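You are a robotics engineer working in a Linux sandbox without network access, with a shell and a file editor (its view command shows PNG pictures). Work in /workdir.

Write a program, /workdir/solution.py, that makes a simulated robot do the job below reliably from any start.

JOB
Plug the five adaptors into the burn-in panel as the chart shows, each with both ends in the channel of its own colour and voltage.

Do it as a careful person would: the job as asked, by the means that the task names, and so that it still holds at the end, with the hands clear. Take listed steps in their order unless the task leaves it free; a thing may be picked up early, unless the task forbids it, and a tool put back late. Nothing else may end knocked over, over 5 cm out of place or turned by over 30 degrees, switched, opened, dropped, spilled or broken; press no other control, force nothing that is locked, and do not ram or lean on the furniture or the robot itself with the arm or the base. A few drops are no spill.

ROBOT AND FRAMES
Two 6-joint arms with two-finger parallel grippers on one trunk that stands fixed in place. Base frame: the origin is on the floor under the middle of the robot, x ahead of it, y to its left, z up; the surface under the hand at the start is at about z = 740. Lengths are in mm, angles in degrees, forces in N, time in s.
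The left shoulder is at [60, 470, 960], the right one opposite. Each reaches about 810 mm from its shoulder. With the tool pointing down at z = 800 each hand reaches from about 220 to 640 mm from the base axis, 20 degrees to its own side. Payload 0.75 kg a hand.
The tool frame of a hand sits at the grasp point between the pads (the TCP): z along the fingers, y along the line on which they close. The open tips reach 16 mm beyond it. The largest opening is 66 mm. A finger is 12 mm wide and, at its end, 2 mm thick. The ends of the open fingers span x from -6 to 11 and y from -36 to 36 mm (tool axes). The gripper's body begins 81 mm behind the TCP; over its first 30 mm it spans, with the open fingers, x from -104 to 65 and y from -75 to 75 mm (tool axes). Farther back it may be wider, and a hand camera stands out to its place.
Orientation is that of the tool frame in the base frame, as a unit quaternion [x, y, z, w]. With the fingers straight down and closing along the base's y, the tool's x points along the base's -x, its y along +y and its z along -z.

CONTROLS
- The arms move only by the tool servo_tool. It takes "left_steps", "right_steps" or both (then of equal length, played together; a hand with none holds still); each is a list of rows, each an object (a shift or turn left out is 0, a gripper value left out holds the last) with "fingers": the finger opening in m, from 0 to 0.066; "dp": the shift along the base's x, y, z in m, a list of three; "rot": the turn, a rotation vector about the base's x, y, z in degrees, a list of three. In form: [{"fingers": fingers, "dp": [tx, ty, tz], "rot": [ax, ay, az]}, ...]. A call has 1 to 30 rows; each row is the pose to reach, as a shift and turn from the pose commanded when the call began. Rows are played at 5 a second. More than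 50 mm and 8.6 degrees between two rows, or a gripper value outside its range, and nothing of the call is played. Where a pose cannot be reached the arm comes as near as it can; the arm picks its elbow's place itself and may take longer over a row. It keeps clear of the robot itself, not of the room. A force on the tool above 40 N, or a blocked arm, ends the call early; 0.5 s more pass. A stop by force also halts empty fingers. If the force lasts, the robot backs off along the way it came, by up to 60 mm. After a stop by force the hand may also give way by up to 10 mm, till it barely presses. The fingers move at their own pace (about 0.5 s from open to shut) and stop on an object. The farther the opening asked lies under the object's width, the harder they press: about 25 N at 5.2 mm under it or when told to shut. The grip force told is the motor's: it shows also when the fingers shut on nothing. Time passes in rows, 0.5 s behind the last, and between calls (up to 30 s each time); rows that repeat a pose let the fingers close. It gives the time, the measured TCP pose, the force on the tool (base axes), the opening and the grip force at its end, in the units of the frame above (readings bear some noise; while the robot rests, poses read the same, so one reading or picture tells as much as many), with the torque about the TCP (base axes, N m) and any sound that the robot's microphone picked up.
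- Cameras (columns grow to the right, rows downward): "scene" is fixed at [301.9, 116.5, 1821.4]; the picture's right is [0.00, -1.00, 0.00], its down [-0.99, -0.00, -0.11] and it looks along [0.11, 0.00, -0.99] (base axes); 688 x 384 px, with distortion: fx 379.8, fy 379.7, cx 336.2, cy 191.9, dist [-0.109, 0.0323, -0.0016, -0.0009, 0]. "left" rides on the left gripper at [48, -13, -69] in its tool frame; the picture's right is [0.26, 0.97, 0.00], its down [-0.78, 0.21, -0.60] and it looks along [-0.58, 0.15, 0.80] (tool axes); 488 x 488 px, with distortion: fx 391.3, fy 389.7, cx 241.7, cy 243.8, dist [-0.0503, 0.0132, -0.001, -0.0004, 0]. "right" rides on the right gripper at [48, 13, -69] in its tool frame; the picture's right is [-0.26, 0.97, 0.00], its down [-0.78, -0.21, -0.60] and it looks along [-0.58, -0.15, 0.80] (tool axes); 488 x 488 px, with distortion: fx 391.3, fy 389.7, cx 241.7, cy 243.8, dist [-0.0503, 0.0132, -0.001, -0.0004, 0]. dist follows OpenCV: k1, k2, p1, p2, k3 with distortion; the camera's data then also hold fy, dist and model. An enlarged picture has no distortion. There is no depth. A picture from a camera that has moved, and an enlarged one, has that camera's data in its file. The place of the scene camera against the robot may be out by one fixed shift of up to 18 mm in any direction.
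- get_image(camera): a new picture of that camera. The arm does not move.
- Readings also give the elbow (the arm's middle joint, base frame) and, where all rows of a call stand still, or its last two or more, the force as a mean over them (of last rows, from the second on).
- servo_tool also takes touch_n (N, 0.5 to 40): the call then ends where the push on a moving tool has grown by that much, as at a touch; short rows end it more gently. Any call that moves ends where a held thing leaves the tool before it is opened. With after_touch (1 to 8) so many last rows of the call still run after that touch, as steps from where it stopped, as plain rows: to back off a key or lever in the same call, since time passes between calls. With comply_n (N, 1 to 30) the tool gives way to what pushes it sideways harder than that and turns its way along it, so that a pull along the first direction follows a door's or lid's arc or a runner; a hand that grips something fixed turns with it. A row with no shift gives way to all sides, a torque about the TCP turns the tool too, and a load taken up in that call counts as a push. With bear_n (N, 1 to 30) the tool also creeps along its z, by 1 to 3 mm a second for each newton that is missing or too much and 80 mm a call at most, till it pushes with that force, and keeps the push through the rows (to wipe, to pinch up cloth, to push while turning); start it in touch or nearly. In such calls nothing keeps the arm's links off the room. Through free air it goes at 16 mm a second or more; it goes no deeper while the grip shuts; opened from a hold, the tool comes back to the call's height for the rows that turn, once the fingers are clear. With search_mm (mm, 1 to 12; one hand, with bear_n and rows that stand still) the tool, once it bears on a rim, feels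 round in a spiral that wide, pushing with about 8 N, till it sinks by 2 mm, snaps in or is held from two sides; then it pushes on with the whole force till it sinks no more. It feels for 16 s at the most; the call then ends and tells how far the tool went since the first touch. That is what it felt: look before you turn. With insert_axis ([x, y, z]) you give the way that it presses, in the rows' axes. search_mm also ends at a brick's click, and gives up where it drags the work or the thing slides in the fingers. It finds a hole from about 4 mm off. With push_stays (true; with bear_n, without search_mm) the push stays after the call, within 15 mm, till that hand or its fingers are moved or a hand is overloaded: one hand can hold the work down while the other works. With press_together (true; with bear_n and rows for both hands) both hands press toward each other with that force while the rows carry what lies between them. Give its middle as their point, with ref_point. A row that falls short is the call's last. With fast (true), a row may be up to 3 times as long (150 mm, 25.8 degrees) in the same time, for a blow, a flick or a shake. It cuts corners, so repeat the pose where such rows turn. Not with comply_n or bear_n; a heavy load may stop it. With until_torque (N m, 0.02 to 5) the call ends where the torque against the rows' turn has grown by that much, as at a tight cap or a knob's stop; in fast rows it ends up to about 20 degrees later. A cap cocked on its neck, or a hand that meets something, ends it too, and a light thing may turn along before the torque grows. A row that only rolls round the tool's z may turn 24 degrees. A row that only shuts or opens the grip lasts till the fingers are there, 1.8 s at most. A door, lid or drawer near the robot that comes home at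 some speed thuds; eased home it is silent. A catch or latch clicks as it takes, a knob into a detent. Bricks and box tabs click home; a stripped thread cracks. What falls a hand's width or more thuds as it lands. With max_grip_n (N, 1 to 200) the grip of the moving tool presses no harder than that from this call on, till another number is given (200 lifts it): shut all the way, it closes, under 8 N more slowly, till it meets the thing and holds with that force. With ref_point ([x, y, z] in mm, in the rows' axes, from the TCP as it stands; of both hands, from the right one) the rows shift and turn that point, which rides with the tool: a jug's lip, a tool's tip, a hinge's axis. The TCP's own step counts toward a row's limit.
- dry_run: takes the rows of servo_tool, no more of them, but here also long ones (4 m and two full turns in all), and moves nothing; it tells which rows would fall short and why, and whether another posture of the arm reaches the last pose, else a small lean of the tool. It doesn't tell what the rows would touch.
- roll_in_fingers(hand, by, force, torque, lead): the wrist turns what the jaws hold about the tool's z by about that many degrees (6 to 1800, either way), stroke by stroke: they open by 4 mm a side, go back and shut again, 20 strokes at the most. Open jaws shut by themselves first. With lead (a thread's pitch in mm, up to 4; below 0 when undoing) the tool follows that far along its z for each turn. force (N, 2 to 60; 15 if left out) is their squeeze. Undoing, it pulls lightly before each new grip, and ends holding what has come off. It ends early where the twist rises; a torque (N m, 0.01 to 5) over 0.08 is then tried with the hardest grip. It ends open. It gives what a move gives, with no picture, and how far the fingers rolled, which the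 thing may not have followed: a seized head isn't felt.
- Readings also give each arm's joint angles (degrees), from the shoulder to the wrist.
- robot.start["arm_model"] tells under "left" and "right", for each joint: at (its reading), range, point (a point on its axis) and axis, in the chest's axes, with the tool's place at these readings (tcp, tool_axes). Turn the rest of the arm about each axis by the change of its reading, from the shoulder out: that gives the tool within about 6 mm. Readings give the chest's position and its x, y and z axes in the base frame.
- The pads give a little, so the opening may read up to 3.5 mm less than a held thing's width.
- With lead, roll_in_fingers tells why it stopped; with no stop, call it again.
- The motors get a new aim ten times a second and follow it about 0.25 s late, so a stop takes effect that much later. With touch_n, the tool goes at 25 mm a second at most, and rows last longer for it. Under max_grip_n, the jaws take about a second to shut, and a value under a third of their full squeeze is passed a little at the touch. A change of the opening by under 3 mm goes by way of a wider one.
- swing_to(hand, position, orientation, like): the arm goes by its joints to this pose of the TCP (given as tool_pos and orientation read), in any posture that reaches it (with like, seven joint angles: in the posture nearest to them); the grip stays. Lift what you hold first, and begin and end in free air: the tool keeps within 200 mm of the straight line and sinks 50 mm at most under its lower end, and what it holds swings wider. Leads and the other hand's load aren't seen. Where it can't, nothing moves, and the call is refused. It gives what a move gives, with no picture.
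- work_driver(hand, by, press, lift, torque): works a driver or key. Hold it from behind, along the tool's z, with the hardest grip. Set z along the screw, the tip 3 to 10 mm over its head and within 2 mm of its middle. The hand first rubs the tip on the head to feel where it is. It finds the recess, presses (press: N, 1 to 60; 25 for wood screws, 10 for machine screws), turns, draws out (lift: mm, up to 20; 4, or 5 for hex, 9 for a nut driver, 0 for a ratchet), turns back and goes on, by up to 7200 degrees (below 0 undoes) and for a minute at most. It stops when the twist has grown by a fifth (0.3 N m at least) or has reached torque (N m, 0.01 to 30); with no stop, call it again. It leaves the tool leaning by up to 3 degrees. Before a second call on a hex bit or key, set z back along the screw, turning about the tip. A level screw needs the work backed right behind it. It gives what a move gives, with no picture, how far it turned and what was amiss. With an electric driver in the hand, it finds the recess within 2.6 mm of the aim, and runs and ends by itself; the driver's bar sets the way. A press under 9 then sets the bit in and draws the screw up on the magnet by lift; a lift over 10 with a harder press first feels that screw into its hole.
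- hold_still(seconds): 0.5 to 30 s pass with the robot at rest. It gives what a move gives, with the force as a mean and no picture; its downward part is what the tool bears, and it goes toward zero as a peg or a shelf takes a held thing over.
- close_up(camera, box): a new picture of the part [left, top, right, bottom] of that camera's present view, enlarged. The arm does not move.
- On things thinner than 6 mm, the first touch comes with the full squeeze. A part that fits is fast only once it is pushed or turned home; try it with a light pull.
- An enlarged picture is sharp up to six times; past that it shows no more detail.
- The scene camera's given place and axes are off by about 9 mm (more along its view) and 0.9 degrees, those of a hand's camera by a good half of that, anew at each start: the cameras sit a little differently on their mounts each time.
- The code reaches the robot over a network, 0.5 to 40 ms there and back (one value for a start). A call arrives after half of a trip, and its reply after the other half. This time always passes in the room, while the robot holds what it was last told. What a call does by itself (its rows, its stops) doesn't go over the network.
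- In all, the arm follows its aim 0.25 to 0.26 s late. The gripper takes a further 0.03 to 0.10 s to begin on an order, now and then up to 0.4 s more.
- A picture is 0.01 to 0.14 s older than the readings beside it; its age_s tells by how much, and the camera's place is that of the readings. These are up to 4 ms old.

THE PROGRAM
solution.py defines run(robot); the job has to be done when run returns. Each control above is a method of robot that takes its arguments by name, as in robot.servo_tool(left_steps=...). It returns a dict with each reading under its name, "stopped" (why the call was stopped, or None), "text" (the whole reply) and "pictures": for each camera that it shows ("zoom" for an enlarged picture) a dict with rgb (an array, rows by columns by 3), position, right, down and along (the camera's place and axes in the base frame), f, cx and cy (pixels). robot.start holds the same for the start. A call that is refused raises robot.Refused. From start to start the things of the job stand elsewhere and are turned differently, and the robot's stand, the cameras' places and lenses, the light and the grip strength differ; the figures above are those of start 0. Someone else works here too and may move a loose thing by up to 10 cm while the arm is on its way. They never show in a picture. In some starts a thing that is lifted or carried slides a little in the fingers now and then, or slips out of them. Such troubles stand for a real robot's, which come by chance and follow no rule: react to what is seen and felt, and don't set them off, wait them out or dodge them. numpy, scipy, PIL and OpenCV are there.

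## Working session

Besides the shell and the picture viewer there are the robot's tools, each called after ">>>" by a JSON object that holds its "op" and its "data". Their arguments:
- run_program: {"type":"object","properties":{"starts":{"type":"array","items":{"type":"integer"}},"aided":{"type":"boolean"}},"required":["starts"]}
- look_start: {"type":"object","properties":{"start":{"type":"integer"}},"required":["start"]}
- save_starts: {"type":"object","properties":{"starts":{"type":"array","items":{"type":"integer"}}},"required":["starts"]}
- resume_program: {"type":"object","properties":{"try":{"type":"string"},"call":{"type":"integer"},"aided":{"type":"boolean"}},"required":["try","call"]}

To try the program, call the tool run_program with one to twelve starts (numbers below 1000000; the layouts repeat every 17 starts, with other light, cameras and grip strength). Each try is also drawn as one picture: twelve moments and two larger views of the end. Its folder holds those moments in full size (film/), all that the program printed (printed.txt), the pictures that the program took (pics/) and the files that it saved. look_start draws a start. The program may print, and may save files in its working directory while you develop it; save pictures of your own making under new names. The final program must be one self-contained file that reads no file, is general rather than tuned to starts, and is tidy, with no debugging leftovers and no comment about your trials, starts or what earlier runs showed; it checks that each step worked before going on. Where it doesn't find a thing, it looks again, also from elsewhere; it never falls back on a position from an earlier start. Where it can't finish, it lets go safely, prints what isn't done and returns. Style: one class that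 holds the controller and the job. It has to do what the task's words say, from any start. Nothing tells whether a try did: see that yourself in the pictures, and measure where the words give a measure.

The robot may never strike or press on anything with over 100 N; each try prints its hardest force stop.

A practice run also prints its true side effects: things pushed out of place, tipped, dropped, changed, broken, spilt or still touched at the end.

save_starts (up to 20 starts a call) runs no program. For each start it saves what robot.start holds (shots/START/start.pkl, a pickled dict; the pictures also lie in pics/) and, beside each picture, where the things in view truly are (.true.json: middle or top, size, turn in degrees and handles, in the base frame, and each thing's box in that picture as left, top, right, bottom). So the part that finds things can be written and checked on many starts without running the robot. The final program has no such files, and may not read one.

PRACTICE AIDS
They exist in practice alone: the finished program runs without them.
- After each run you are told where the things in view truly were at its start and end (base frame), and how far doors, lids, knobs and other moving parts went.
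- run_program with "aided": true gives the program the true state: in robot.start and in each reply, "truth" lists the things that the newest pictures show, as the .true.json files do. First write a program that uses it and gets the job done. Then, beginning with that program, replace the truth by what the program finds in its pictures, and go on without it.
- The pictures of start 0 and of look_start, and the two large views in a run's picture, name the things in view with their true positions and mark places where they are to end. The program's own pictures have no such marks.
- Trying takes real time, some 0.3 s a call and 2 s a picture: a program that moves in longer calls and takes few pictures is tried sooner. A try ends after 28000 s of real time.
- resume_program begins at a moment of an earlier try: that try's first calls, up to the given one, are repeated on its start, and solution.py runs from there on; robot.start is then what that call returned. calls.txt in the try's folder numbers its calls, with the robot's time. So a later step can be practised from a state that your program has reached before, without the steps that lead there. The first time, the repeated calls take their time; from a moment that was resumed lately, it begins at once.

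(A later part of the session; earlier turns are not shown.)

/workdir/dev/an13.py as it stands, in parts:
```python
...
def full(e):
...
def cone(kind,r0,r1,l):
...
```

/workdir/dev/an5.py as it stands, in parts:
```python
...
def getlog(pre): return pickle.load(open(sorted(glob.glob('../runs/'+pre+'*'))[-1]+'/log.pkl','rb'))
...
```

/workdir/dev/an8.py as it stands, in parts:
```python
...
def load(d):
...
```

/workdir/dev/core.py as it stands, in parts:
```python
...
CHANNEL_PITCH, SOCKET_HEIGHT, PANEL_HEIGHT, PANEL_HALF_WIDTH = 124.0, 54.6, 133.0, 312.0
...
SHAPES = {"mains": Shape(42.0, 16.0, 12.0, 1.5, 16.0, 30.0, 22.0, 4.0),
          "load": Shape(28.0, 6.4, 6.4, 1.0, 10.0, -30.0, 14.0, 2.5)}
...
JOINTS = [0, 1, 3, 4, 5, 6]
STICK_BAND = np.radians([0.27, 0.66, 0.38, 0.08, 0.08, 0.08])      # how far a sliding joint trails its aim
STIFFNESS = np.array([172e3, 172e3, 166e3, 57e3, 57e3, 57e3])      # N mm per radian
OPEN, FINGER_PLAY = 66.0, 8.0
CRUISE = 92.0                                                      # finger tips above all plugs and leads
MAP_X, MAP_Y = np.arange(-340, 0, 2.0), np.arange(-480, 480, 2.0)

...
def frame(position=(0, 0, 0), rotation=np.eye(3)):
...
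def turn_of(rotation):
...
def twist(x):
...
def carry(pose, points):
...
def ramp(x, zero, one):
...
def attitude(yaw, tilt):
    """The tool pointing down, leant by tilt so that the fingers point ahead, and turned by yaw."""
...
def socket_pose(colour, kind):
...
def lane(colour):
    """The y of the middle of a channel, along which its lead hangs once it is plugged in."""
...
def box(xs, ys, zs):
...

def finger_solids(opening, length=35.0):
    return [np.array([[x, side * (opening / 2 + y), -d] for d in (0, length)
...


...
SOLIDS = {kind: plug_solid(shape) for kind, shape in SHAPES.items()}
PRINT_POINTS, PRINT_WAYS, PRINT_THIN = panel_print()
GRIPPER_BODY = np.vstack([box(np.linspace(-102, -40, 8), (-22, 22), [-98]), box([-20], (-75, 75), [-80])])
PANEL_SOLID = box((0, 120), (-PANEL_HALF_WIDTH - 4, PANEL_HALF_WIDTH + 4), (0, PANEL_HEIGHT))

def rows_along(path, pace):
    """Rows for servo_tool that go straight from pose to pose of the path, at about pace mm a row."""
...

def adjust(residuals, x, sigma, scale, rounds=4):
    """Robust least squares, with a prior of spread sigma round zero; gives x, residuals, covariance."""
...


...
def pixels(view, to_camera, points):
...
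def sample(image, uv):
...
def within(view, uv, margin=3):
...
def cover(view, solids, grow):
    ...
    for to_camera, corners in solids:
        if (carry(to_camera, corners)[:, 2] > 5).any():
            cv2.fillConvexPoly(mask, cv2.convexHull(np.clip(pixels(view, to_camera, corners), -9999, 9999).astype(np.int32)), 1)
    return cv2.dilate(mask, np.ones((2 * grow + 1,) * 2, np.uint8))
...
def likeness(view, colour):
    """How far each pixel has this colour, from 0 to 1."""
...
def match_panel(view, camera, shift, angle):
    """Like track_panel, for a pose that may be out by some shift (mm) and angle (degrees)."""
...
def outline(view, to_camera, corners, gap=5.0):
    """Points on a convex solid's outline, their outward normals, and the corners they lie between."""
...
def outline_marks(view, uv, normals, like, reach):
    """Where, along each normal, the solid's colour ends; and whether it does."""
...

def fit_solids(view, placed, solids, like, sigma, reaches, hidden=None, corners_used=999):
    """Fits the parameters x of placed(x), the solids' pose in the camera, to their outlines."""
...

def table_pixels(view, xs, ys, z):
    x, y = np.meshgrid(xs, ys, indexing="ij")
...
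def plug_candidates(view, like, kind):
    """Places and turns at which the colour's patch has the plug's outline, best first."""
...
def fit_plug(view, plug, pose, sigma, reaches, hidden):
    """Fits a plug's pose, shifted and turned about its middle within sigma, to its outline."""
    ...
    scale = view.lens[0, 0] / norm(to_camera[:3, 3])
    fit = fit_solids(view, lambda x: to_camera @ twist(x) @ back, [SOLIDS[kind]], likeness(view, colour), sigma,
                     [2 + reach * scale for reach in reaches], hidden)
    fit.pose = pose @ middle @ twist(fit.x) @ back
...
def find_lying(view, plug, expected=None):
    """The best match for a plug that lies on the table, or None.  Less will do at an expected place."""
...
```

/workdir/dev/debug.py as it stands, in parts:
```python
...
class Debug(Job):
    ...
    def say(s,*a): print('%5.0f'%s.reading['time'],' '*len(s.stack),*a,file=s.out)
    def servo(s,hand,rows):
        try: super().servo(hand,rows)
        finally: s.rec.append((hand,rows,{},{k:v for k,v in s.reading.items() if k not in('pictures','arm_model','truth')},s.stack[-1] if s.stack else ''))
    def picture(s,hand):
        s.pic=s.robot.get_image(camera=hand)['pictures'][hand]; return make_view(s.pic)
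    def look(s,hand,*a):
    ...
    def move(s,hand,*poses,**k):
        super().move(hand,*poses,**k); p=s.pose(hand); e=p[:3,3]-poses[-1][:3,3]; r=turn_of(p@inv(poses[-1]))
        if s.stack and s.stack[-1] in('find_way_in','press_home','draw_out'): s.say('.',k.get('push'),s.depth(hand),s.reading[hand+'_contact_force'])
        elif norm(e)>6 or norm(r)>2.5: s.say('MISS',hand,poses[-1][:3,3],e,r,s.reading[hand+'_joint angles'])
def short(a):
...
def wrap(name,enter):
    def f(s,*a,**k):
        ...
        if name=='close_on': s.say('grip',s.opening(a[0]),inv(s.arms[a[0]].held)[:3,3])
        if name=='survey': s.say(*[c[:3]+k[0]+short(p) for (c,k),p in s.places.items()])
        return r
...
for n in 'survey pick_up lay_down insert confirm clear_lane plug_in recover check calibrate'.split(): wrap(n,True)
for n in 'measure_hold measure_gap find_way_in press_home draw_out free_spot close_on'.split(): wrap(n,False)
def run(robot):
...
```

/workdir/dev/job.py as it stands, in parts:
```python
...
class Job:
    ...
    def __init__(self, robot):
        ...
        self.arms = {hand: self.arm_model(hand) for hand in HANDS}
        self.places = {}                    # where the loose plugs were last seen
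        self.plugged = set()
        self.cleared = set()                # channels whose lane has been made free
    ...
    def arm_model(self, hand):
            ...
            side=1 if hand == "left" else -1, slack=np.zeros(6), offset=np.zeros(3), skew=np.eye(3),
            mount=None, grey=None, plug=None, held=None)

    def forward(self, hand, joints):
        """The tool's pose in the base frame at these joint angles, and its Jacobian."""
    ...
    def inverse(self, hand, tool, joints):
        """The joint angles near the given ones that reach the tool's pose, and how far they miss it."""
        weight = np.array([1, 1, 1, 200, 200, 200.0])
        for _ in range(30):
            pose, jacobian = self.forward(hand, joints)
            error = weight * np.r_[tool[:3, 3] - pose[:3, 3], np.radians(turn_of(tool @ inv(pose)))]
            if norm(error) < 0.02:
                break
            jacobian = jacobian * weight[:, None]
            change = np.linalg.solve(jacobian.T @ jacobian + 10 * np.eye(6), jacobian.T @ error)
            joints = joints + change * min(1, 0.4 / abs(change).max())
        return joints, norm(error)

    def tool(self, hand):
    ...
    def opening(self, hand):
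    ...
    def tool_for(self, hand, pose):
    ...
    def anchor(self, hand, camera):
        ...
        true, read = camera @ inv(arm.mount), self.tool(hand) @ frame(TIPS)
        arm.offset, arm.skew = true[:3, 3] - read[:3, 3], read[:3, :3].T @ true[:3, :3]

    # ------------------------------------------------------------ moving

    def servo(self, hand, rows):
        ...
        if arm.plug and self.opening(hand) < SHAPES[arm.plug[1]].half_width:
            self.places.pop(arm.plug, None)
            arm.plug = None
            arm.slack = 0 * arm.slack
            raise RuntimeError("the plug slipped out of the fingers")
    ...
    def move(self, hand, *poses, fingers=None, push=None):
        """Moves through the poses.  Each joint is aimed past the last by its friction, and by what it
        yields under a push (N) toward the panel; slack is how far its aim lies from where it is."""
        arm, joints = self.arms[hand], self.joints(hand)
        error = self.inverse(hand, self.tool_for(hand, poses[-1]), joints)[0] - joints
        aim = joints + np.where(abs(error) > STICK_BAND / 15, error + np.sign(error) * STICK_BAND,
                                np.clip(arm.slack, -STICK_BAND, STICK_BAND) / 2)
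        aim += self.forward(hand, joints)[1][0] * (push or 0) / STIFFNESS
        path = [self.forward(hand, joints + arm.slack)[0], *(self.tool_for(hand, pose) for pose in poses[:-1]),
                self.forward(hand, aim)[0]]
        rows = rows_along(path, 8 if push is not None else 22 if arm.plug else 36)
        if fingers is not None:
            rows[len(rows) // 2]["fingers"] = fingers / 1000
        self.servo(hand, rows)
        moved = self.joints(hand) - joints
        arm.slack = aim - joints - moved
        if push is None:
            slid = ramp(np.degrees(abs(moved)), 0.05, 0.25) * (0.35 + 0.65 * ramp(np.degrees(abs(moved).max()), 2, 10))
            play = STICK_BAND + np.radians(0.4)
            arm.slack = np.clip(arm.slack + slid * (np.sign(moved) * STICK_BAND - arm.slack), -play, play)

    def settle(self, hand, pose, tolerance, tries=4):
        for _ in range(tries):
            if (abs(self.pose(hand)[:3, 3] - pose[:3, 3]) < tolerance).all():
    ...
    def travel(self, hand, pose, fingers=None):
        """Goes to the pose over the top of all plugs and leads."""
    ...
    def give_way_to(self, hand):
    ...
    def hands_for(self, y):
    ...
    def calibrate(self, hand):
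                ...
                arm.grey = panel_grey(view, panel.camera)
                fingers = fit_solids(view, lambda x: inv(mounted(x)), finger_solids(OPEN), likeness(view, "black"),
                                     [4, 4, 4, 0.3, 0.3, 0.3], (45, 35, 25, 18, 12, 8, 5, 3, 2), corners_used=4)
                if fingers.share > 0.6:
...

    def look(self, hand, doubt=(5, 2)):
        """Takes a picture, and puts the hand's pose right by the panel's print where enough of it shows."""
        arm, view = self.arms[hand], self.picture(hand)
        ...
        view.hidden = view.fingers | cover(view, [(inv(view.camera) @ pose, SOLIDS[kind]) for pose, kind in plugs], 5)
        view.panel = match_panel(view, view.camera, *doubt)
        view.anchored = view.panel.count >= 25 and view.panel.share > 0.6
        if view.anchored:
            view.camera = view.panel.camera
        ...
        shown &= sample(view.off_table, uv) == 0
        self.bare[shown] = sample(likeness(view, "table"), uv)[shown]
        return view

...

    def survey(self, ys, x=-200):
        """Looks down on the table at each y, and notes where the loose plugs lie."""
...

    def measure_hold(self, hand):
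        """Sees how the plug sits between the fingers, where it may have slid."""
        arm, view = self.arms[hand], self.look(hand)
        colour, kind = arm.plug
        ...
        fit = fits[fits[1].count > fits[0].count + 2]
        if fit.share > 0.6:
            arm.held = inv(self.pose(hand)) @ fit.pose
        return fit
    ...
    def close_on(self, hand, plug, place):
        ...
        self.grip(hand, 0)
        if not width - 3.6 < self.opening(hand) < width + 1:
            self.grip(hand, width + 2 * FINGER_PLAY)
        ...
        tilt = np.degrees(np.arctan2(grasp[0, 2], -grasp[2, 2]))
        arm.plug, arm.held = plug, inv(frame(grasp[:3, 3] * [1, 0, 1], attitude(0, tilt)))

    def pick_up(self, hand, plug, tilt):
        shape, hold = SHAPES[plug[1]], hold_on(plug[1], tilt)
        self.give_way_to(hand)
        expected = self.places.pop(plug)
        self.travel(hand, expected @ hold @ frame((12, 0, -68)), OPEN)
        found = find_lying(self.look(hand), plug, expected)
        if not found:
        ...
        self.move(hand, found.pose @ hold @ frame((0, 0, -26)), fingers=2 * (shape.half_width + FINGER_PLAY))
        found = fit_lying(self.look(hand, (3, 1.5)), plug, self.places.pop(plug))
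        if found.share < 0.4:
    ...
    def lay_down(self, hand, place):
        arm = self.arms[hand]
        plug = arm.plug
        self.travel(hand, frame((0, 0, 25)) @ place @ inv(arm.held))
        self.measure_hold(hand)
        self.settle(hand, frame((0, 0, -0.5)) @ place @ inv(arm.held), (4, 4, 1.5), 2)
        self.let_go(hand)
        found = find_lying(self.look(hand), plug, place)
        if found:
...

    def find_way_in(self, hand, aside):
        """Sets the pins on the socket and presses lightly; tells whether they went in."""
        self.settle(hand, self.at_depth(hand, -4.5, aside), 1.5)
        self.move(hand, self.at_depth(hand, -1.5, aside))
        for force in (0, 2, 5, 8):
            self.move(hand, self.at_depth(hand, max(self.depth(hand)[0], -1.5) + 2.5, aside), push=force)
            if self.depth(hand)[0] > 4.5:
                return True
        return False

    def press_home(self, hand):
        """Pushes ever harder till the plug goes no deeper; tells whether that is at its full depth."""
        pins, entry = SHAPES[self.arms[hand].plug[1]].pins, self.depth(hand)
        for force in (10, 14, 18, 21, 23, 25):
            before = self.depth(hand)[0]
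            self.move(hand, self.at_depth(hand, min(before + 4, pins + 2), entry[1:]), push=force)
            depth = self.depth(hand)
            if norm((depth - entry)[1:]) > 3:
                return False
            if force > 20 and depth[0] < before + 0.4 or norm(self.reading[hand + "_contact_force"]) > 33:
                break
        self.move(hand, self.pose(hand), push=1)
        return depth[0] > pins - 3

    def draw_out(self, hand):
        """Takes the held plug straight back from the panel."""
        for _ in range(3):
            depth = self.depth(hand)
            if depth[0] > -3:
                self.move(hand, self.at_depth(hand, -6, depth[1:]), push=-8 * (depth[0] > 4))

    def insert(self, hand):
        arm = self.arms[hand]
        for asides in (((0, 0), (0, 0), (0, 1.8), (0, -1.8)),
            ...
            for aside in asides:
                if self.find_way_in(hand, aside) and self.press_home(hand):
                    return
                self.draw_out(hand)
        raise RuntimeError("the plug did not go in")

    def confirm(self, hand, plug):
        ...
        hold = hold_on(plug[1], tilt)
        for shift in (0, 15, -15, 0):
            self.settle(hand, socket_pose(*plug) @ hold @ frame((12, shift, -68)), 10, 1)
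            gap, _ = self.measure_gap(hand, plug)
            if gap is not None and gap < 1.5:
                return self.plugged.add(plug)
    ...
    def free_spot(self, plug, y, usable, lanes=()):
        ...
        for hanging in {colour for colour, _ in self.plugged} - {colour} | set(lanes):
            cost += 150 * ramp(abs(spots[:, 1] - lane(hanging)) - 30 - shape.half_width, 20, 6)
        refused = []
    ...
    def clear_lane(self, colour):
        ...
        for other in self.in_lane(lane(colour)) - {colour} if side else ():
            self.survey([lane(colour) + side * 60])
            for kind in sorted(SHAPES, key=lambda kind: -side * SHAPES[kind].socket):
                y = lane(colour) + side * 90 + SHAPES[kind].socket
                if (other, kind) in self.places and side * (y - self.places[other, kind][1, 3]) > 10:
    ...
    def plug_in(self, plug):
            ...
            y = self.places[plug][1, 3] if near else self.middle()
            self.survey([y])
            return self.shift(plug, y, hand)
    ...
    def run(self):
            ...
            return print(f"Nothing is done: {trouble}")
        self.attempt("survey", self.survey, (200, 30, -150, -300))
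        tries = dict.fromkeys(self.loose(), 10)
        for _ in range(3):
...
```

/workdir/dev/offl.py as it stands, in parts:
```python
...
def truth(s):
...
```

View /workdir/v/a.png

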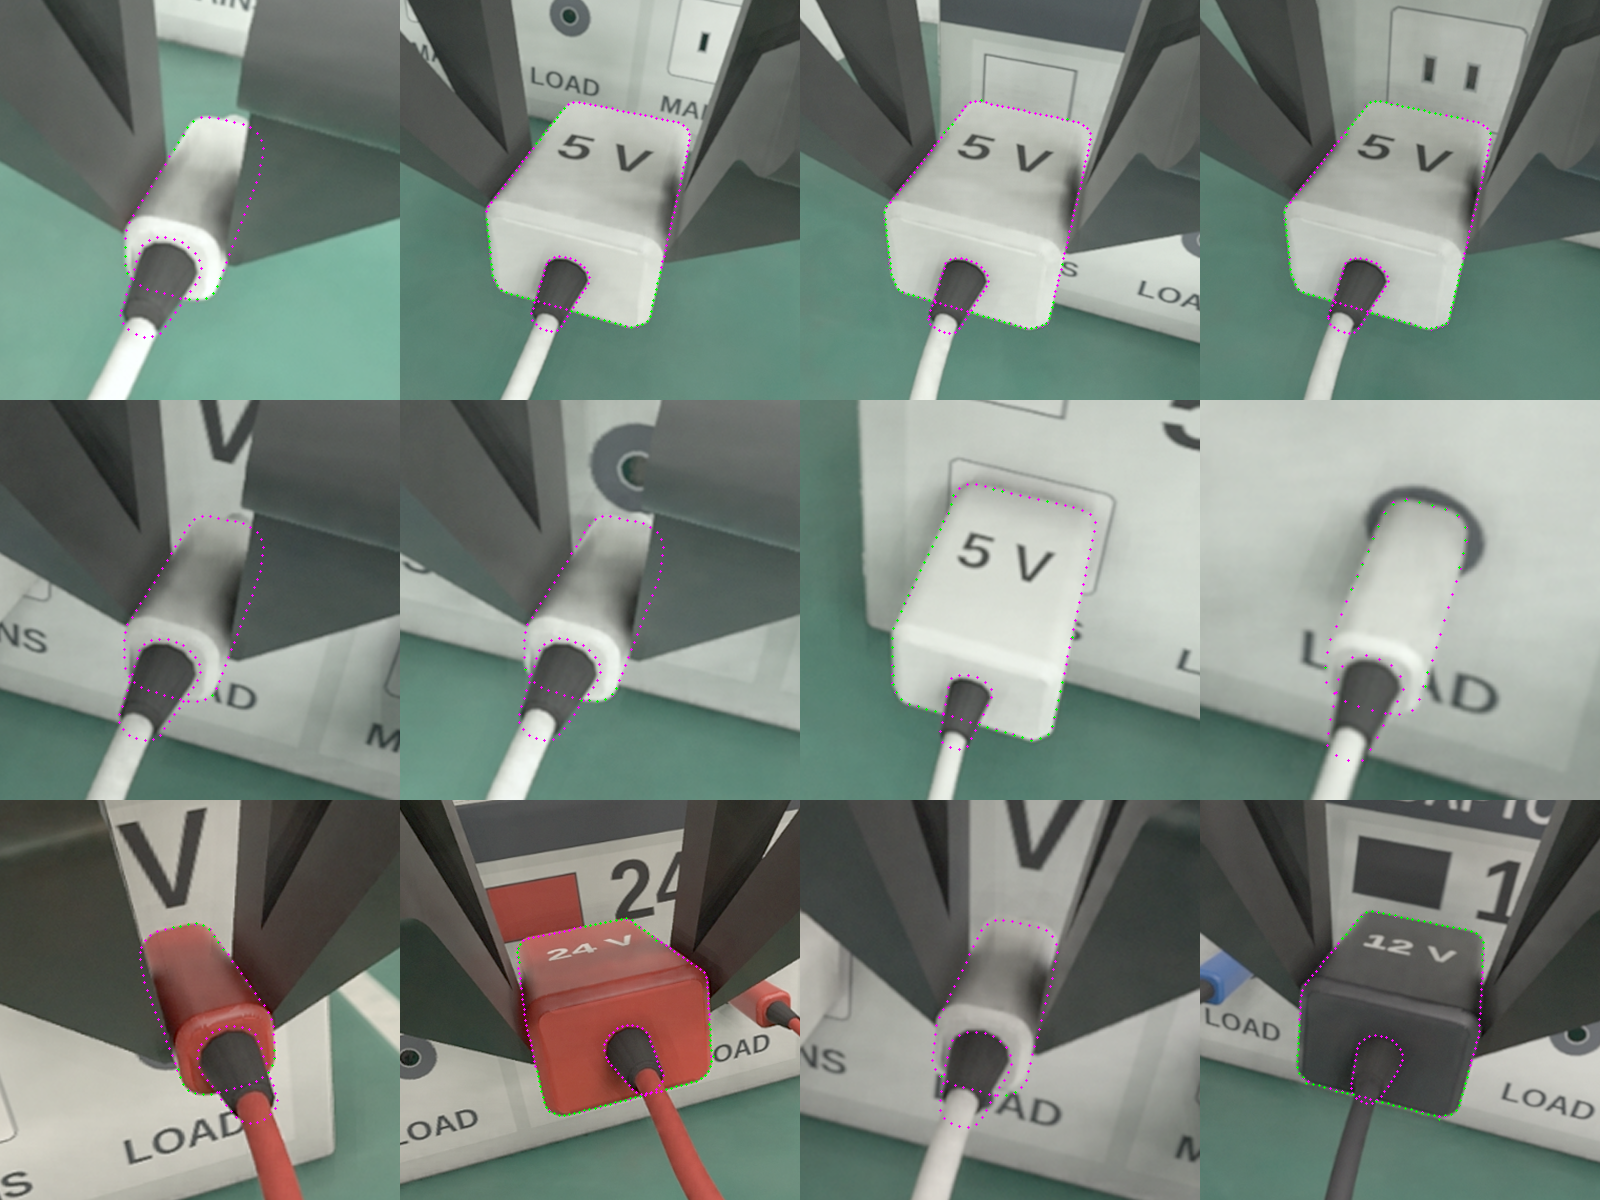

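```bash
cd /workdir/dev; cat > an14.py <<'E'
exec(open('an13.py').read().split("if __name__")[0])
R={'mains':[],'load':[]}
for run in ('012_start0','012_start3'):
    L=getlog(run)
    for i,e in enumerate(L):
        if e['tag'] in('measure_hold',) and e['plug'][0] in('yellow','red','blue'):
            v=full(e); plug=e['plug']; P=v.camera@inv(e['mount'])@e['held']
            f=fit_plug(v,plug,P,[3,.4,3,.5,4,.5],(1.5,1,.5,0),v.fingers); T=inv(v.camera)@f.pose; p=np.array([3.9,2.6,0,0.])
            for reach in(5,3,2):
                C=cone(plug[1],p[0],p[1],10)+[p[2],0,p[3]]; pts,n,c=outline(v,T,C,2); uv=pixels(v,T,pts); m,ok=outline_marks(v,uv,n,likeness(v,'black'),reach); ok&=c<16
                t=(C[0,0]-pts[ok,0])/10; d=pts[ok,1:]-[0,p[3]]; d/=norm(d,axis=1)[:,None]
                def res(x): r=x[0]*(1-t)+x[1]*t; return ((pixels(v,T,np.c_[-SHAPES[plug[1]].length-10*t+x[2],d*r[:,None]+[0,x[3]]])-m[ok])*n[ok]).sum(1)
                p,r,_=adjust(res,p,[99,99,.01,1],1)
            R[plug[1]].append(np.r_[p,r.std(),ok.sum()])
for k in R: print(k,np.median(R[k],0),np.std(R[k],0))
e=getlog('012_start3')[77]; v=full(e); print(e['grey'])
for nm,(u,w) in dict(plug=(245,165),table=(330,190),table2=(200,230),table3=(300,60),table4=(100,60)).items(): print(nm,v.rgb[w,u],np.array([v.redness[w,u],v.blueness[w,u],v.light[w,u]]))
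cv2.imwrite('../v/a.png',cv2.rotate(np.hstack([v.rgb[:,:,::-1].clip(0,255),np.dstack([likeness(v,'black')*255]*3)*(1-.5*v.off_table[...,None])]).astype(np.uint8),cv2.ROTATE_180))
print(plug_candidates(v,likeness(v,'black'),'load'))
E
python an14.py
```

```text
Traceback (most recent call last):
  File "/workdir/dev/an14.py", line 1, in <module>
    exec(open('an13.py').read().split("if __name__")[0])
    ~~~~^^^^^^^^^^^^^^^^^^^^^^^^^^^^^^^^^^^^^^^^^^^^^^^^
  File "<string>", line 1
    exec(open('an5.py').read().split("
                                     ^
SyntaxError: unterminated string literal (detected at line 1)
```

View /workdir/v/a.png

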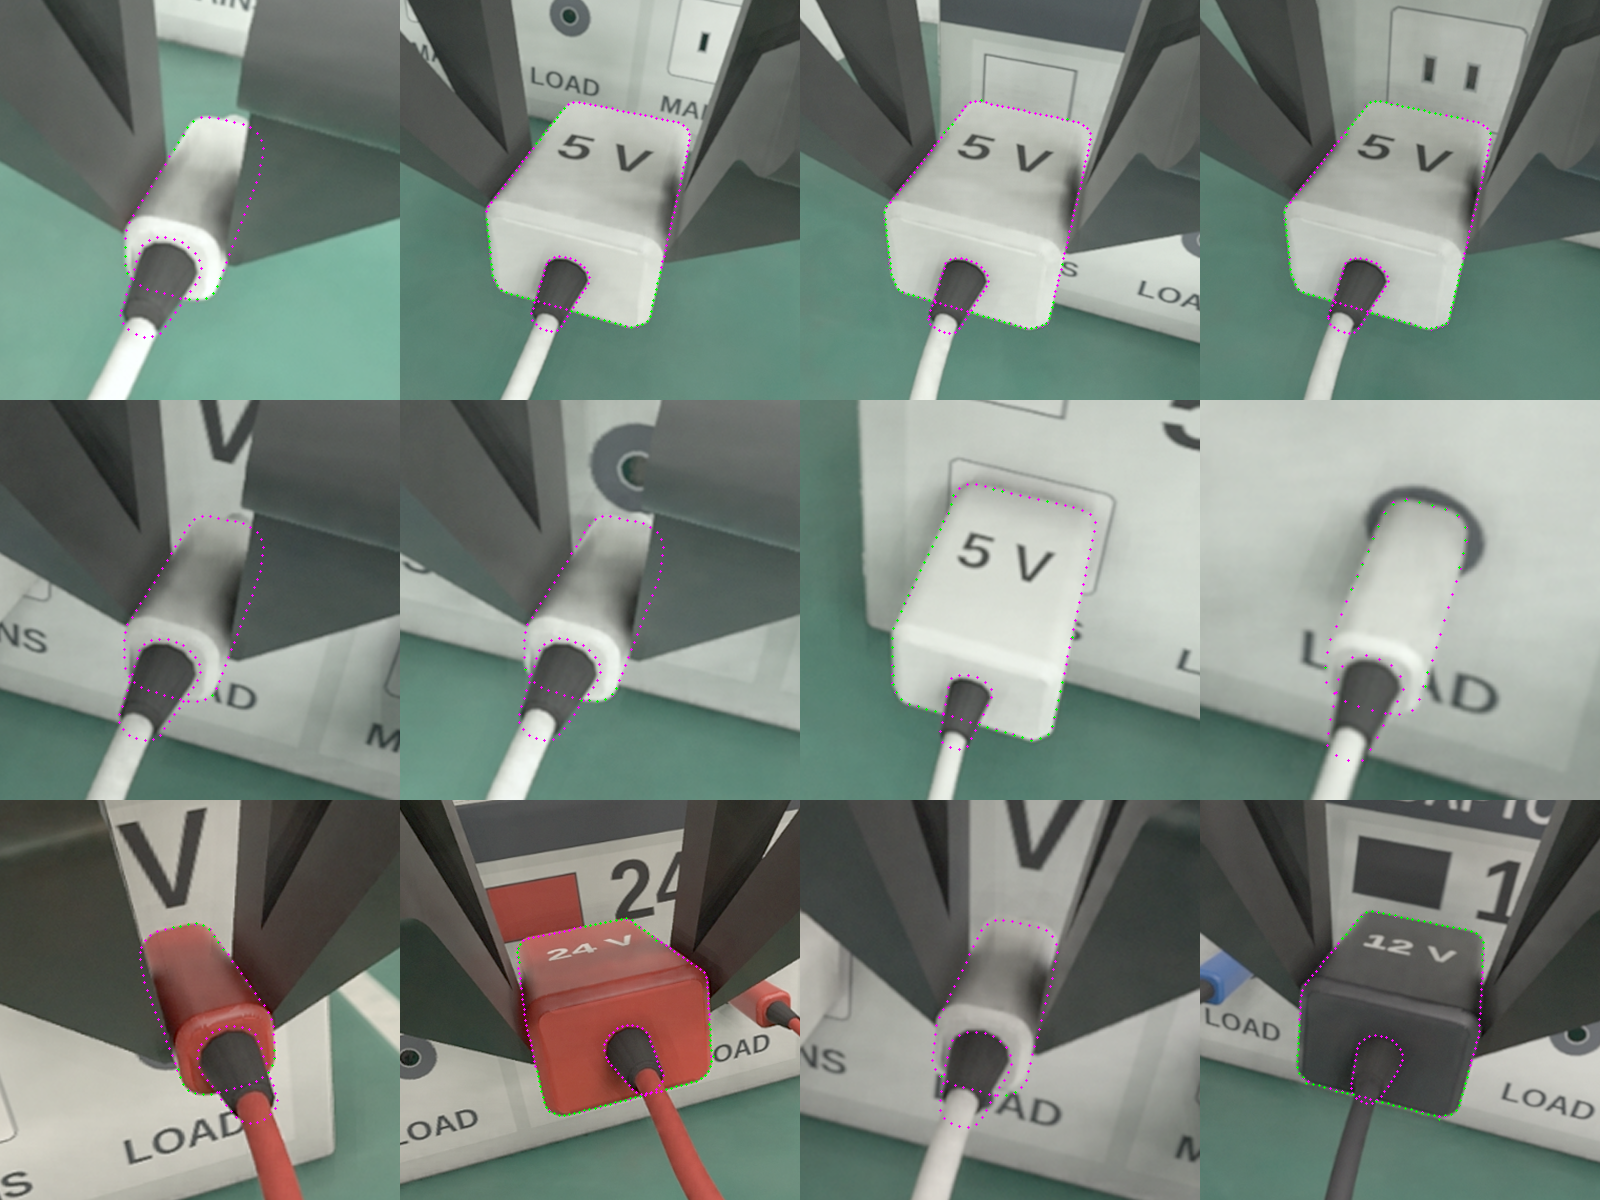

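```bash
cd /workdir/dev; python - <<'E'
a=open('an5.py').read().split("if __name__")[0]; b=open('an13.py').read().split('\n',1)[1].split("if __name__")[0]
open('lib.py','w').write(a+b)
s=open('an14.py').read().split('\n',1)[1]; open('an14.py','w').write("exec(open('lib.py').read())\n"+s)
E
python an14.py
```

```text
mains [ 3.87  2.72 -0.   -0.35  0.55 65.  ] [0.17 0.3  0.   0.39 0.21 7.91]
load [ 3.81  2.59 -0.   -0.39  0.42 59.5 ] [0.08 0.07 0.   0.13 0.13 3.31]
[123.75 120.56 108.56]
plug [42. 39. 37.] [0.02 0.01 0.34]
table [34. 57. 45.] [-0.17 -0.05  0.4 ]
table2 [46. 72. 58.] [-0.14 -0.04  0.51]
table3 [50. 82. 66.] [-0.16 -0.04  0.58]
table4 [51. 85. 67.] [-0.17 -0.05  0.59]
[]
```

View /workdir/v/a.png

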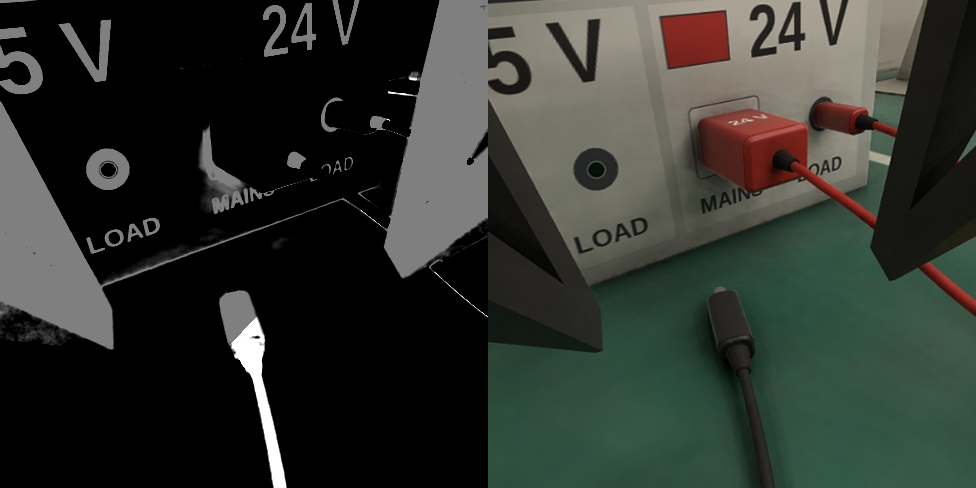

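```bash
cd /workdir/dev; cp core.py core_v1.py; cp job.py job_v1.py; python - <<'E'
s=open('core.py').read()
def rep(a,b):
    global s
    assert s.count(a)==1,(a,s.count(a)); s=s.replace(a,b)
rep('''        if (carry(to_camera, corners)[:, 2] > 5).any():
            cv2.fillConvexPoly''','''        corners = corners[carry(to_camera, corners)[:, 2] > 5]
        if len(corners):
            cv2.fillConvexPoly''')
rep('''PANEL_SOLID = box((0, 120), (-PANEL_HALF_WIDTH - 4, PANEL_HALF_WIDTH + 4), (0, PANEL_HEIGHT))''',
'''PANEL_SOLID = box((0, 120), np.linspace(-1, 1, 65) * (PANEL_HALF_WIDTH + 4), (0, PANEL_HEIGHT))''')
rep('''def finger_solids(''','''def sleeve_solid(shape):
    """The black cone from which the lead comes, its wide end first."""
    arc = np.arange(16) * np.pi / 8
    return np.vstack([np.c_[0 * arc - shape.length - back, radius * np.cos(arc), radius * np.sin(arc) - 0.35]
                      for back, radius in ((0, 3.85), (10, 2.6))])


def finger_solids(''')
rep('''PRINT_POINTS, PRINT_WAYS''','''SLEEVES = {kind: sleeve_solid(shape) for kind, shape in SHAPES.items()}
PRINT_POINTS, PRINT_WAYS''')
a=s.index('def fit_solids('); b=s.index('def table_pixels(')
s=s[:a]+'''def fit_solids(view, placed, parts, sigma, reaches, hidden=None):
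    """Fits the parameters x of placed(x), a pose in the camera, to the outlines of some solids.
    Each part is a solid, the likeness of its colour, and how many of its corners lie on sides that show."""
    x = np.zeros(len(sigma))
    for reach in reaches:
        columns, whole = [], 0
        for solid, like, corners_used in parts:
            points, normals, corner = outline(view, placed(x), solid)
            uv = pixels(view, placed(x), points)
            whole += (corner < corners_used).sum()
            shown = within(view, uv, 5) & (corner < corners_used)
            if hidden is not None:
                shown &= sample(hidden, uv) == 0
            if shown.any():
                columns.append((points[shown], normals[shown], *outline_marks(view, uv[shown], normals[shown], like, reach)))
        if sum(len(column[0]) for column in columns) < 6:
            return SimpleNamespace(x=x, count=0, share=0.0, shown=0.0)
        points, normals, marks, found = map(np.concatenate, zip(*columns))
        points, normals, marks = points[found], normals[found], marks[found]
        x, r, _ = adjust(lambda x: ((pixels(view, placed(x), points) - marks) * normals).sum(1), x, sigma, max(0.8, reach / 3))
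    count = int((abs(r) < 1.3).sum())
    return SimpleNamespace(x=x, count=count, share=count / len(found), shown=len(found) / whole, marks=marks)


'''+s[b:]
rep('''    fit = fit_solids(view, lambda x: to_camera @ twist(x) @ back, [SOLIDS[kind]], likeness(view, colour), sigma,
                     [2 + reach * scale for reach in reaches], hidden)''',
'''    parts = [(SOLIDS[kind], likeness(view, colour), np.inf)]
    parts += [(SLEEVES[kind], likeness(view, "black"), 16)] if colour != "black" else []
    fit = fit_solids(view, lambda x: to_camera @ twist(x) @ back, parts, sigma, [2 + reach * scale for reach in reaches], hidden)''')
open('core.py','w').write(s)
s=open('job.py').read()
rep('''                fingers = fit_solids(view, lambda x: inv(mounted(x)), finger_solids(OPEN), likeness(view, "black"),
                                     [4, 4, 4, 0.3, 0.3, 0.3], (45, 35, 25, 18, 12, 8, 5, 3, 2), corners_used=4)''',
'''                fingers = fit_solids(view, lambda x: inv(mounted(x)), [(solid, likeness(view, "black"), 4) for solid in finger_solids(OPEN)],
                                     [4, 4, 4, 0.3, 0.3, 0.3], (45, 35, 25, 18, 12, 8, 5, 3, 2))''')
open('job.py','w').write(s)
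E
cat > an15.py <<'E'
exec(open('lib.py').read())
for run in ('012_start0','012_start3'):
    L=getlog(run)
    for i,e in enumerate(L):
        if e['tag']=='measure_hold' and L[i-1]['tag']=='measure_hold' and e['plug'][1]=='load':
            v=full(e); tip=carry(inv(e['mount'])@e['held'],[10,0,0]); line=''
            for sg in ((5,2),(1.6,.55),(.8,.3),(.4,.2)):
                f=match_panel(v,e['guess'],*sg); line+=' | %d %s'%(f.count,np.round(carry(f.camera,tip)-carry(e['guess'],tip),1))
            print(run[-1],i,e['plug'][0],line)
    for i,e in enumerate(L):
        if e['tag'] in('measure_hold','measure_gap') and (e['plug'] or e['args'][1])[0]=='white':
            v=full(e); plug=e['plug'] or e['args'][1]
            P=v.camera@inv(e['mount'])@e['held'] if e['plug'] else socket_pose(*plug); line=''
            for r in((1.5,1,.5,0),(7,5,3,2,1,.5,0)):
                f=fit_plug(v,plug,P,[3,.4,3,.5,4,.5] if e['plug'] else [3, 0.4, 0.4, 1, 1.5, 1],r,v.fingers); line+=' | %d %.2f %s'%(f.count,f.share,f.x.round(1))
            print(i,e['tag'],plug[1],line)
E
python an15.py
```

```text
0 30 red  | 32 [ 3.6  1.1 -1.4] | 34 [ 1.6  1.5 -0.5] | 30 [ 0.7  1.4 -0.2] | 18 [ 0.3  0.1 -0.1]
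0 56 blue  | 18 [ 0.6 -0.1  0.1] | 18 [0.5 0.  0.3] | 18 [0.4 0.  0.3] | 18 [0.3 0.  0.3]
0 71 white  | 17 [-0.3 -0.4 -1.2] | 17 [-0.4 -0.4 -1.2] | 17 [-0.5 -0.4 -1.1] | 16 [-0.6 -0.4 -0.8]
0 81 black  | 20 [ 0.4  0.  -0.7] | 20 [ 0.4  0.  -0.7] | 20 [ 0.3  0.  -0.6] | 20 [ 0.1  0.  -0.3]
0 96 yellow  | 31 [-0.2  1.2 -1.2] | 30 [-0.2  1.2 -1.2] | 30 [-0.1  1.2 -1.2] | 20 [ 0.   0.  -1.1]
47 measure_hold load  | 36 0.84 [ 2.7  0.1  0.3 -0.   0.6 -0.3] | 36 0.84 [ 2.7  0.1  0.3 -0.   0.6 -0.3]
51 measure_hold mains  | 81 0.72 [ 1.7 -0.1 -0.2 -0.  -0.4 -0.2] | 81 0.72 [ 1.7 -0.1 -0.2 -0.  -0.4 -0.2]
65 measure_hold mains  | 76 0.66 [ 1.2 -0.2  0.2 -0.1 -0.2 -0.6] | 76 0.66 [ 1.2 -0.2  0.2 -0.1 -0.2 -0.6]
66 measure_hold mains  | 101 0.87 [ 1.2 -0.2  0.2  0.  -0.3 -0.6] | 101 0.87 [ 1.2 -0.2  0.2  0.  -0.3 -0.6]
67 measure_gap mains  | 65 0.65 [ 0.3 -0.1 -0.1 -0.5 -0.1 -0.1] | 65 0.65 [ 0.3 -0.1 -0.1 -0.5 -0.1 -0.1]
70 measure_hold load  | 25 0.52 [ 0.8  0.3  0.1  0.   0.9 -0.2] | 25 0.52 [ 0.8  0.3  0.1  0.   0.9 -0.2]
71 measure_hold load  | 32 0.67 [ 0.6  0.3  0.2 -0.   0.9 -0.2] | 32 0.67 [ 0.6  0.3  0.2 -0.   0.9 -0.2]
72 measure_gap load  | 36 0.62 [ 1.  -0.  -0.1  0.   1.1  0. ] | 36 0.62 [ 1.  -0.  -0.1  0.   1.1  0. ]
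107 measure_gap load  | 31 0.58 [ 1.   0.1 -0.   0.   1.2 -0.3] | 31 0.58 [ 1.   0.1 -0.   0.   1.2 -0.3]
108 measure_gap mains  | 58 0.62 [-0.6 -0.1  0.1 -0.5 -0.5 -0. ] | 58 0.62 [-0.6 -0.1  0.1 -0.5 -0.5 -0. ]
3 30 red  | 26 [ 1.5  1.  -0.7] | 26 [ 0.4  1.2 -0.4] | 26 [ 0.4  1.2 -0.4] | 19 [ 0.3  0.5 -0.4]
3 54 blue  | 44 [ 0.5  0.1 -0.1] | 44 [ 0.5  0.1 -0.1] | 44 [ 0.5  0.1 -0.1] | 44 [0.5 0.1 0. ]
3 69 white  | 29 [ 0.6  0.6 -0.3] | 30 [ 0.1  0.5 -0.1] | 30 [ 0.1  0.5 -0.1] | 29 [ 0.1  0.5 -0.1]
3 85 black  | 47 [ 0.2 -0.2 -0. ] | 47 [ 0.3 -0.2 -0. ] | 47 [ 0.3 -0.1  0. ] | 47 [ 0.3 -0.1  0. ]
3 100 yellow  | 20 [ 1.  -0.4  0.1] | 21 [ 1.3 -0.5  0.1] | 21 [ 1.3 -0.4  0.1] | 22 [ 1.1 -0.4  0.3]
45 measure_hold load  | 39 0.83 [ 0.1 -0.  -0.1 -0.  -1.   0.4] | 39 0.83 [ 0.1 -0.  -0.1 -0.  -1.   0.4]
49 measure_hold mains  | 79 0.73 [ 0.4 -0.1 -0.1  0.  -0.6  0. ] | 79 0.73 [ 0.4 -0.1 -0.1  0.  -0.6  0. ]
63 measure_hold mains  | 72 0.65 [-0.4 -0.2  0.7  0.2 -0.9 -0.2] | 72 0.65 [-0.4 -0.2  0.7  0.2 -0.9 -0.2]
64 measure_hold mains  | 76 0.70 [ 0.3 -0.1 -0.3  0.2 -0.1 -0.1] | 76 0.70 [ 0.3 -0.1 -0.3  0.2 -0.1 -0.1]
65 measure_gap mains  | 54 0.61 [ 0.1  0.1  0.2 -0.2  0.1  0.2] | 54 0.61 [ 0.1  0.1  0.2 -0.2  0.1  0.2]
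68 measure_hold load  | 19 0.40 [ 0.1  0.   0.2 -0.  -0.   0. ] | 19 0.40 [ 0.1  0.   0.2 -0.  -0.   0. ]
69 measure_hold load  | 26 0.54 [ 1.1  0.1 -0.2 -0.  -0.8 -0.1] | 26 0.54 [ 1.   0.1 -0.2 -0.  -0.8 -0.1]
70 measure_gap load  | 33 0.65 [ 0.4 -0.2 -0.   0.  -0.1  0.1] | 33 0.65 [ 0.4 -0.2 -0.   0.  -0.1  0.1]
110 measure_gap load  | 31 0.62 [ 0.6 -0.2 -0.1  0.1 -0.   0. ] | 31 0.62 [ 0.6 -0.2 -0.1  0.1 -0.   0. ]
111 measure_gap mains  | 50 0.57 [-0.1  0.1  0.2 -0.3 -0.   0.1] | 50 0.57 [-0.1  0.1  0.2 -0.3 -0.   0.1]
```

```bash
cd /workdir/dev; python - <<'E'
s=open('core.py').read()
def rep(a,b):
    global s
    assert s.count(a)==1,(a,s.count(a)); s=s.replace(a,b)
rep('''STICK_BAND = np.radians([0.27, 0.66, 0.38, 0.08, 0.08, 0.08])      # how far a sliding joint trails its aim
''','''STICK_BAND = np.radians([0.33, 0.0, 0.2, 0.1, 0.08, 0.08])         # how far a sliding joint trails its aim,
LOAD_BAND = np.radians([0.0, 0.15, 0.11, 0.1, 0.1, 0.0]) / 100     # and farther for each mm of gravity's lever
''')
rep('''def adjust(''','''def joint_step(jacobian, start, end):
    """The small turn of the joints that takes the tool from one pose to another, and how far that is."""
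    weight = np.array([1, 1, 1, 200, 200, 200.0])
    way, jacobian = weight * np.r_[(end - start)[:3, 3], np.radians(turn_of(end @ inv(start)))], jacobian * weight[:, None]
    return np.linalg.solve(jacobian.T @ jacobian + 10 * np.eye(6), jacobian.T @ way), norm(way)


def adjust(''')
open('core.py','w').write(s)

s=open('job.py').read()
rep('''        weight = np.array([1, 1, 1, 200, 200, 200.0])
        for _ in range(30):
            pose, jacobian = self.forward(hand, joints)
            error = weight * np.r_[tool[:3, 3] - pose[:3, 3], np.radians(turn_of(tool @ inv(pose)))]
            if norm(error) < 0.02:
                break
            jacobian = jacobian * weight[:, None]
            change = np.linalg.solve(jacobian.T @ jacobian + 10 * np.eye(6), jacobian.T @ error)
            joints = joints + change * min(1, 0.4 / abs(change).max())
        return joints, norm(error)
''','''        for _ in range(30):
            pose, jacobian = self.forward(hand, joints)
            change, miss = joint_step(jacobian, pose, tool)
            if miss < 0.02:
                break
            joints = joints + change * min(1, 0.4 / abs(change).max())
        return joints, miss
''')
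rep('''            mount=None, grey=None, plug=None, held=None)''','''            anchored_at=None, mount=None, grey=None, plug=None, held=None)''')
rep('''read[:3, :3].T @ true[:3, :3]
''','''read[:3, :3].T @ true[:3, :3]
        arm.anchored_at = self.tool(hand)
''')
rep('''        self.places = {}                    # where the loose plugs were last seen
''','''        self.places = {}                    # where the loose plugs lie
        self.hints = {}                     # the y near which a plug went missing
''')
rep('''            self.places.pop(arm.plug, None)
            arm.plug = None
''','''            self.hints[arm.plug], arm.plug = self.pose(hand)[1, 3], None
''')
a=s.index('        arm, joints = self.arms[hand], self.joints(hand)\n        error = self.inverse'); b=s.index('    def settle(')
s=s[:a]+'''        arm, joints = self.arms[hand], self.joints(hand)
        path = [self.tool(hand), *(self.tool_for(hand, pose) for pose in poses)]
        goal = self.inverse(hand, path[-1], joints)[0]
        jacobian = self.forward(hand, goal)[1]
        last_leg, band = joint_step(jacobian, *path[-2:])[0], STICK_BAND + LOAD_BAND * abs(jacobian[2])
        aim = goal + np.where(abs(last_leg) > band / 15, np.sign(last_leg) * band, np.clip(arm.slack, -band, band) / 2)
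        aim += jacobian[0] * (push or 0) / STIFFNESS
        path[0], path[-1] = self.forward(hand, joints + arm.slack)[0], self.forward(hand, aim)[0]
        rows = rows_along(path, 8 if push is not None else 22 if arm.plug else 36)
        if fingers is not None:
            rows[len(rows) // 2]["fingers"] = fingers / 1000
        self.servo(hand, rows)
        arrived = self.joints(hand)
        arm.slack = aim - arrived
        if push is None:
            moved, play = last_leg + arrived - goal, band + np.radians(0.2)
            slid = ramp(np.degrees(abs(moved)), 0.05, 0.25) * (0.3 + 0.4 * ramp(np.degrees(abs(arrived - joints).max()), 2, 10))
            arm.slack = np.clip(arm.slack + slid * (np.sign(moved) * band - arm.slack), -play, play)

'''+s[b:]
rep('''    def look(self, hand, doubt=(5, 2)):
        """Takes a picture, and puts the hand's pose right by the panel's print where enough of it shows."""''',
'''    def look(self, hand):
        """Takes a picture, and puts the hand's pose right by the panel's print where enough of it shows.
        The farther the hand has gone since, the more its readings may be out."""''')
rep('''        view.panel = match_panel(view, view.camera, *doubt)
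        view.anchored = view.panel.count >= 25 and view.panel.share > 0.6
''','''        gone = inv(arm.anchored_at) @ self.tool(hand)
        doubt = min(6, 1 + norm(gone[:3, 3]) / 45 + norm(turn_of(gone)) / 7)
        view.panel = match_panel(view, view.camera, doubt, 0.38 * doubt)
        if view.panel.share < 0.85 and doubt < 5:
            view.panel = max(view.panel, match_panel(view, view.camera, 6, 2.5), key=lambda fit: fit.count)
        view.anchored = view.panel.count >= min(25, 8 * doubt) and view.panel.share > 0.6
''')
rep('''        self.bare[shown] = sample(likeness(view, "table"), uv)[shown]
''','''        marking = sample(likeness(view, "white"), uv) * (abs(MAP_Y) > PANEL_HALF_WIDTH + 30)
        self.bare[shown] = np.maximum(sample(likeness(view, "table"), uv), marking)[shown]
''')
a=s.index('    def survey('); b=s.index('    def measure_hold(')
s=s[:a]+'''    def survey(self, y, x=-195):
        """Looks down on the table from over this place, and notes where the loose plugs lie."""
        hand = self.hands_for(y)[0]
        self.give_way_to(hand)
        self.travel(hand, frame((x, y, 170), attitude(0, 5)), OPEN)
        view = self.look(hand)
        for plug in self.loose():
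            found = find_lying(view, plug, self.places.get(plug))
            if found:
                self.places[plug] = found.pose

    def search(self, plug):
        """Makes sure that the plug's place is known, looking from ever more sides."""
        for x, ys in ((-195, SURVEY), (-140, (320, 160, 10, -110, -240, -380)), (-265, (270, 110, -50, -190, -340))):
            for y in sorted(ys, key=lambda y: abs(y - self.hints.get(plug, 0))):
                if plug in self.places:
                    return
                self.survey(y, x)
        if plug not in self.places:
            raise RuntimeError("the plug was not found")

'''+s[b:]
rep('''        if fit.share > 0.6:
            arm.held''','''        if fit.share > (0.35 if colour == "white" else 0.55):
            arm.held''')
rep('''        if not width - 3.6 < self.opening(hand) < width + 1:''','''        if not width - 3.6 < self.opening(hand) < width + 5:''')
rep('''attitude(0, tilt)))

    def pick_up''','''attitude(0, tilt)))
        self.hints[plug] = place[1, 3]
        if self.opening(hand) > width - 0.15:
            raise RuntimeError("a lead is caught between the fingers and the plug")

    def pick_up''')
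rep('''        expected = self.places.pop(plug)
''','''        expected = self.places.pop(plug)
        self.hints[plug] = expected[1, 3]
''')
rep('''self.look(hand, (3, 1.5))''','''self.look(hand)''')
rep('''        plug = arm.plug
        self.travel(hand, frame((0, 0, 25))''','''        plug = arm.plug
        self.travel(hand, frame((0, 0, 22))''')
rep('''        self.settle(hand, frame((0, 0, -0.5)) @ place @ inv(arm.held), (4, 4, 1.5), 2)
        self.let_go(hand)
''','''        self.move(hand, frame((0, 0, 6)) @ place @ inv(arm.held))
        self.settle(hand, place @ inv(arm.held), (5, 5, 1.5), 2)
        self.hints[plug] = place[1, 3]
        self.let_go(hand)
''')
a=s.index('    def find_way_in('); b=s.index('    def draw_out(')
s=s[:a]+'''    def find_way_in(self, hand, aside):
        """Sets the pins on the socket and presses lightly; tells whether they went in."""
        self.settle(hand, self.at_depth(hand, -5, aside), (2, 1.2, 1.2))
        self.move(hand, self.at_depth(hand, -2, aside))
        aim = np.array(aside, float)
        for force in (0, 1.5, 3, 5, 8):
            self.move(hand, self.at_depth(hand, max(self.depth(hand)[0], -2) + 2.5, aim), push=force)
            if self.depth(hand)[0] > 4.5:
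                return True
            aim += 0.6 * (aside - self.depth(hand)[1:])
        return False

    def press_home(self, hand, forces=(10, 14, 18, 21, 23, 25)):
        """Pushes ever harder till the plug goes no deeper; tells whether that is about its full depth."""
        pins, entry = SHAPES[self.arms[hand].plug[1]].pins, self.depth(hand)
        for force in forces:
            before = self.depth(hand)[0]
            self.move(hand, self.at_depth(hand, min(before + 4, max(pins + 2, before + 1)), entry[1:]), push=force)
            depth = self.depth(hand)
            if norm((depth - entry)[1:]) > 3.5:
                return False
            if force > 20 and depth[0] < before + 0.4 or norm(self.reading[hand + "_contact_force"]) > 33:
                break
        self.move(hand, self.pose(hand), push=1)
        return depth[0] > pins - 4

    def is_fast(self, hand):
        """Tries the plug with a light pull."""
        depth = self.depth(hand)
        self.move(hand, self.at_depth(hand, depth[0] - 1, depth[1:]), push=-3)
        return self.depth(hand)[0] > depth[0] - 2.2

'''+s[b:]
rep('''                if self.find_way_in(hand, aside) and self.press_home(hand):
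                    return
                self.draw_out(hand)
''','''                if self.find_way_in(hand, aside) and self.press_home(hand) and self.is_fast(hand) and self.press_home(hand, (18, 21, 23)):
                    return
                if abs(self.depth(hand)[0]) < 6:
                    arm.offset[0] += 0.7 * (0.6 - self.depth(hand)[0])      # the pins stand on the panel's face
                self.draw_out(hand)
''')
rep('''        for shift in (0, 15, -15, 0):
            self.settle(hand, socket_pose(*plug) @ hold @ frame((12, shift, -68)), 10, 1)
            gap, _ = self.measure_gap(hand, plug)
            if gap is not None and gap < 1.5:''','''        allowed = 0.8
        for shift in (0, 15, -15, 0):
            self.settle(hand, socket_pose(*plug) @ hold @ frame((12, shift, -68)), 10, 1)
            gap, _ = self.measure_gap(hand, plug)
            if gap is not None and gap < allowed:''')
rep('''                self.press_home(hand)
                self.let_go(hand)
''','''                self.press_home(hand)
                self.let_go(hand)
                allowed = 1.8
''')
rep('''- 30 - shape.half_width, 20, 6)''','''- 30 - shape.half_width, 26, 8)''')
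rep('''                self.survey([y])''' if '                self.survey([y])' in s else '''            self.survey([y])''','''            self.survey(y)''')
rep('''self.survey([lane(colour) + side * 60])''','''self.survey(lane(colour) + side * 60)''')
rep('''side * 90 + SHAPES''','''side * 100 + SHAPES''')
rep('''        self.attempt("survey", self.survey, (200, 30, -150, -300))
''','''        for y in SURVEY:
            self.attempt("survey", self.survey, y)
''')
open('job.py','w').write(s)
s=open('core.py').read()
rep('''MAP_X, MAP_Y =''','''SURVEY = (230, 80, -70, -180, -310)                                # the y of views that show the whole bench
MAP_X, MAP_Y =''')
open('core.py','w').write(s)
s=open('debug.py').read()
rep("in('find_way_in','press_home','draw_out')","in('find_way_in','press_home','draw_out','is_fast')")
rep("find_way_in press_home draw_out","find_way_in press_home is_fast draw_out")
rep("if name=='survey': s.say(*[c[:3]+k[0]+short(p) for (c,k),p in s.places.items()])","if name=='survey': s.say('places',*[c[:3]+k[0]+short(p) for (c,k),p in s.places.items()])")
rep("        finally: s.rec.append","        finally:\n            if s.reading.get('heard'): s.say('HEARD',s.reading.pop('heard'))\n            s.rec.append")
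open('debug.py','w').write(s)
E
cat core.py job.py debug.py > ../solution.py; python t1.py 2>&1 | grep -c '!!'; python t1.py | grep '!!' | cut -c1-250; python - <<'E'
import pickle
s,rec=pickle.load(open('/workdir/runs/012_start0/rec.pkl','rb'))
print({str(r[3].get('heard')) for r in rec})
E
```

```text
0
{'None', 'snap'}
```

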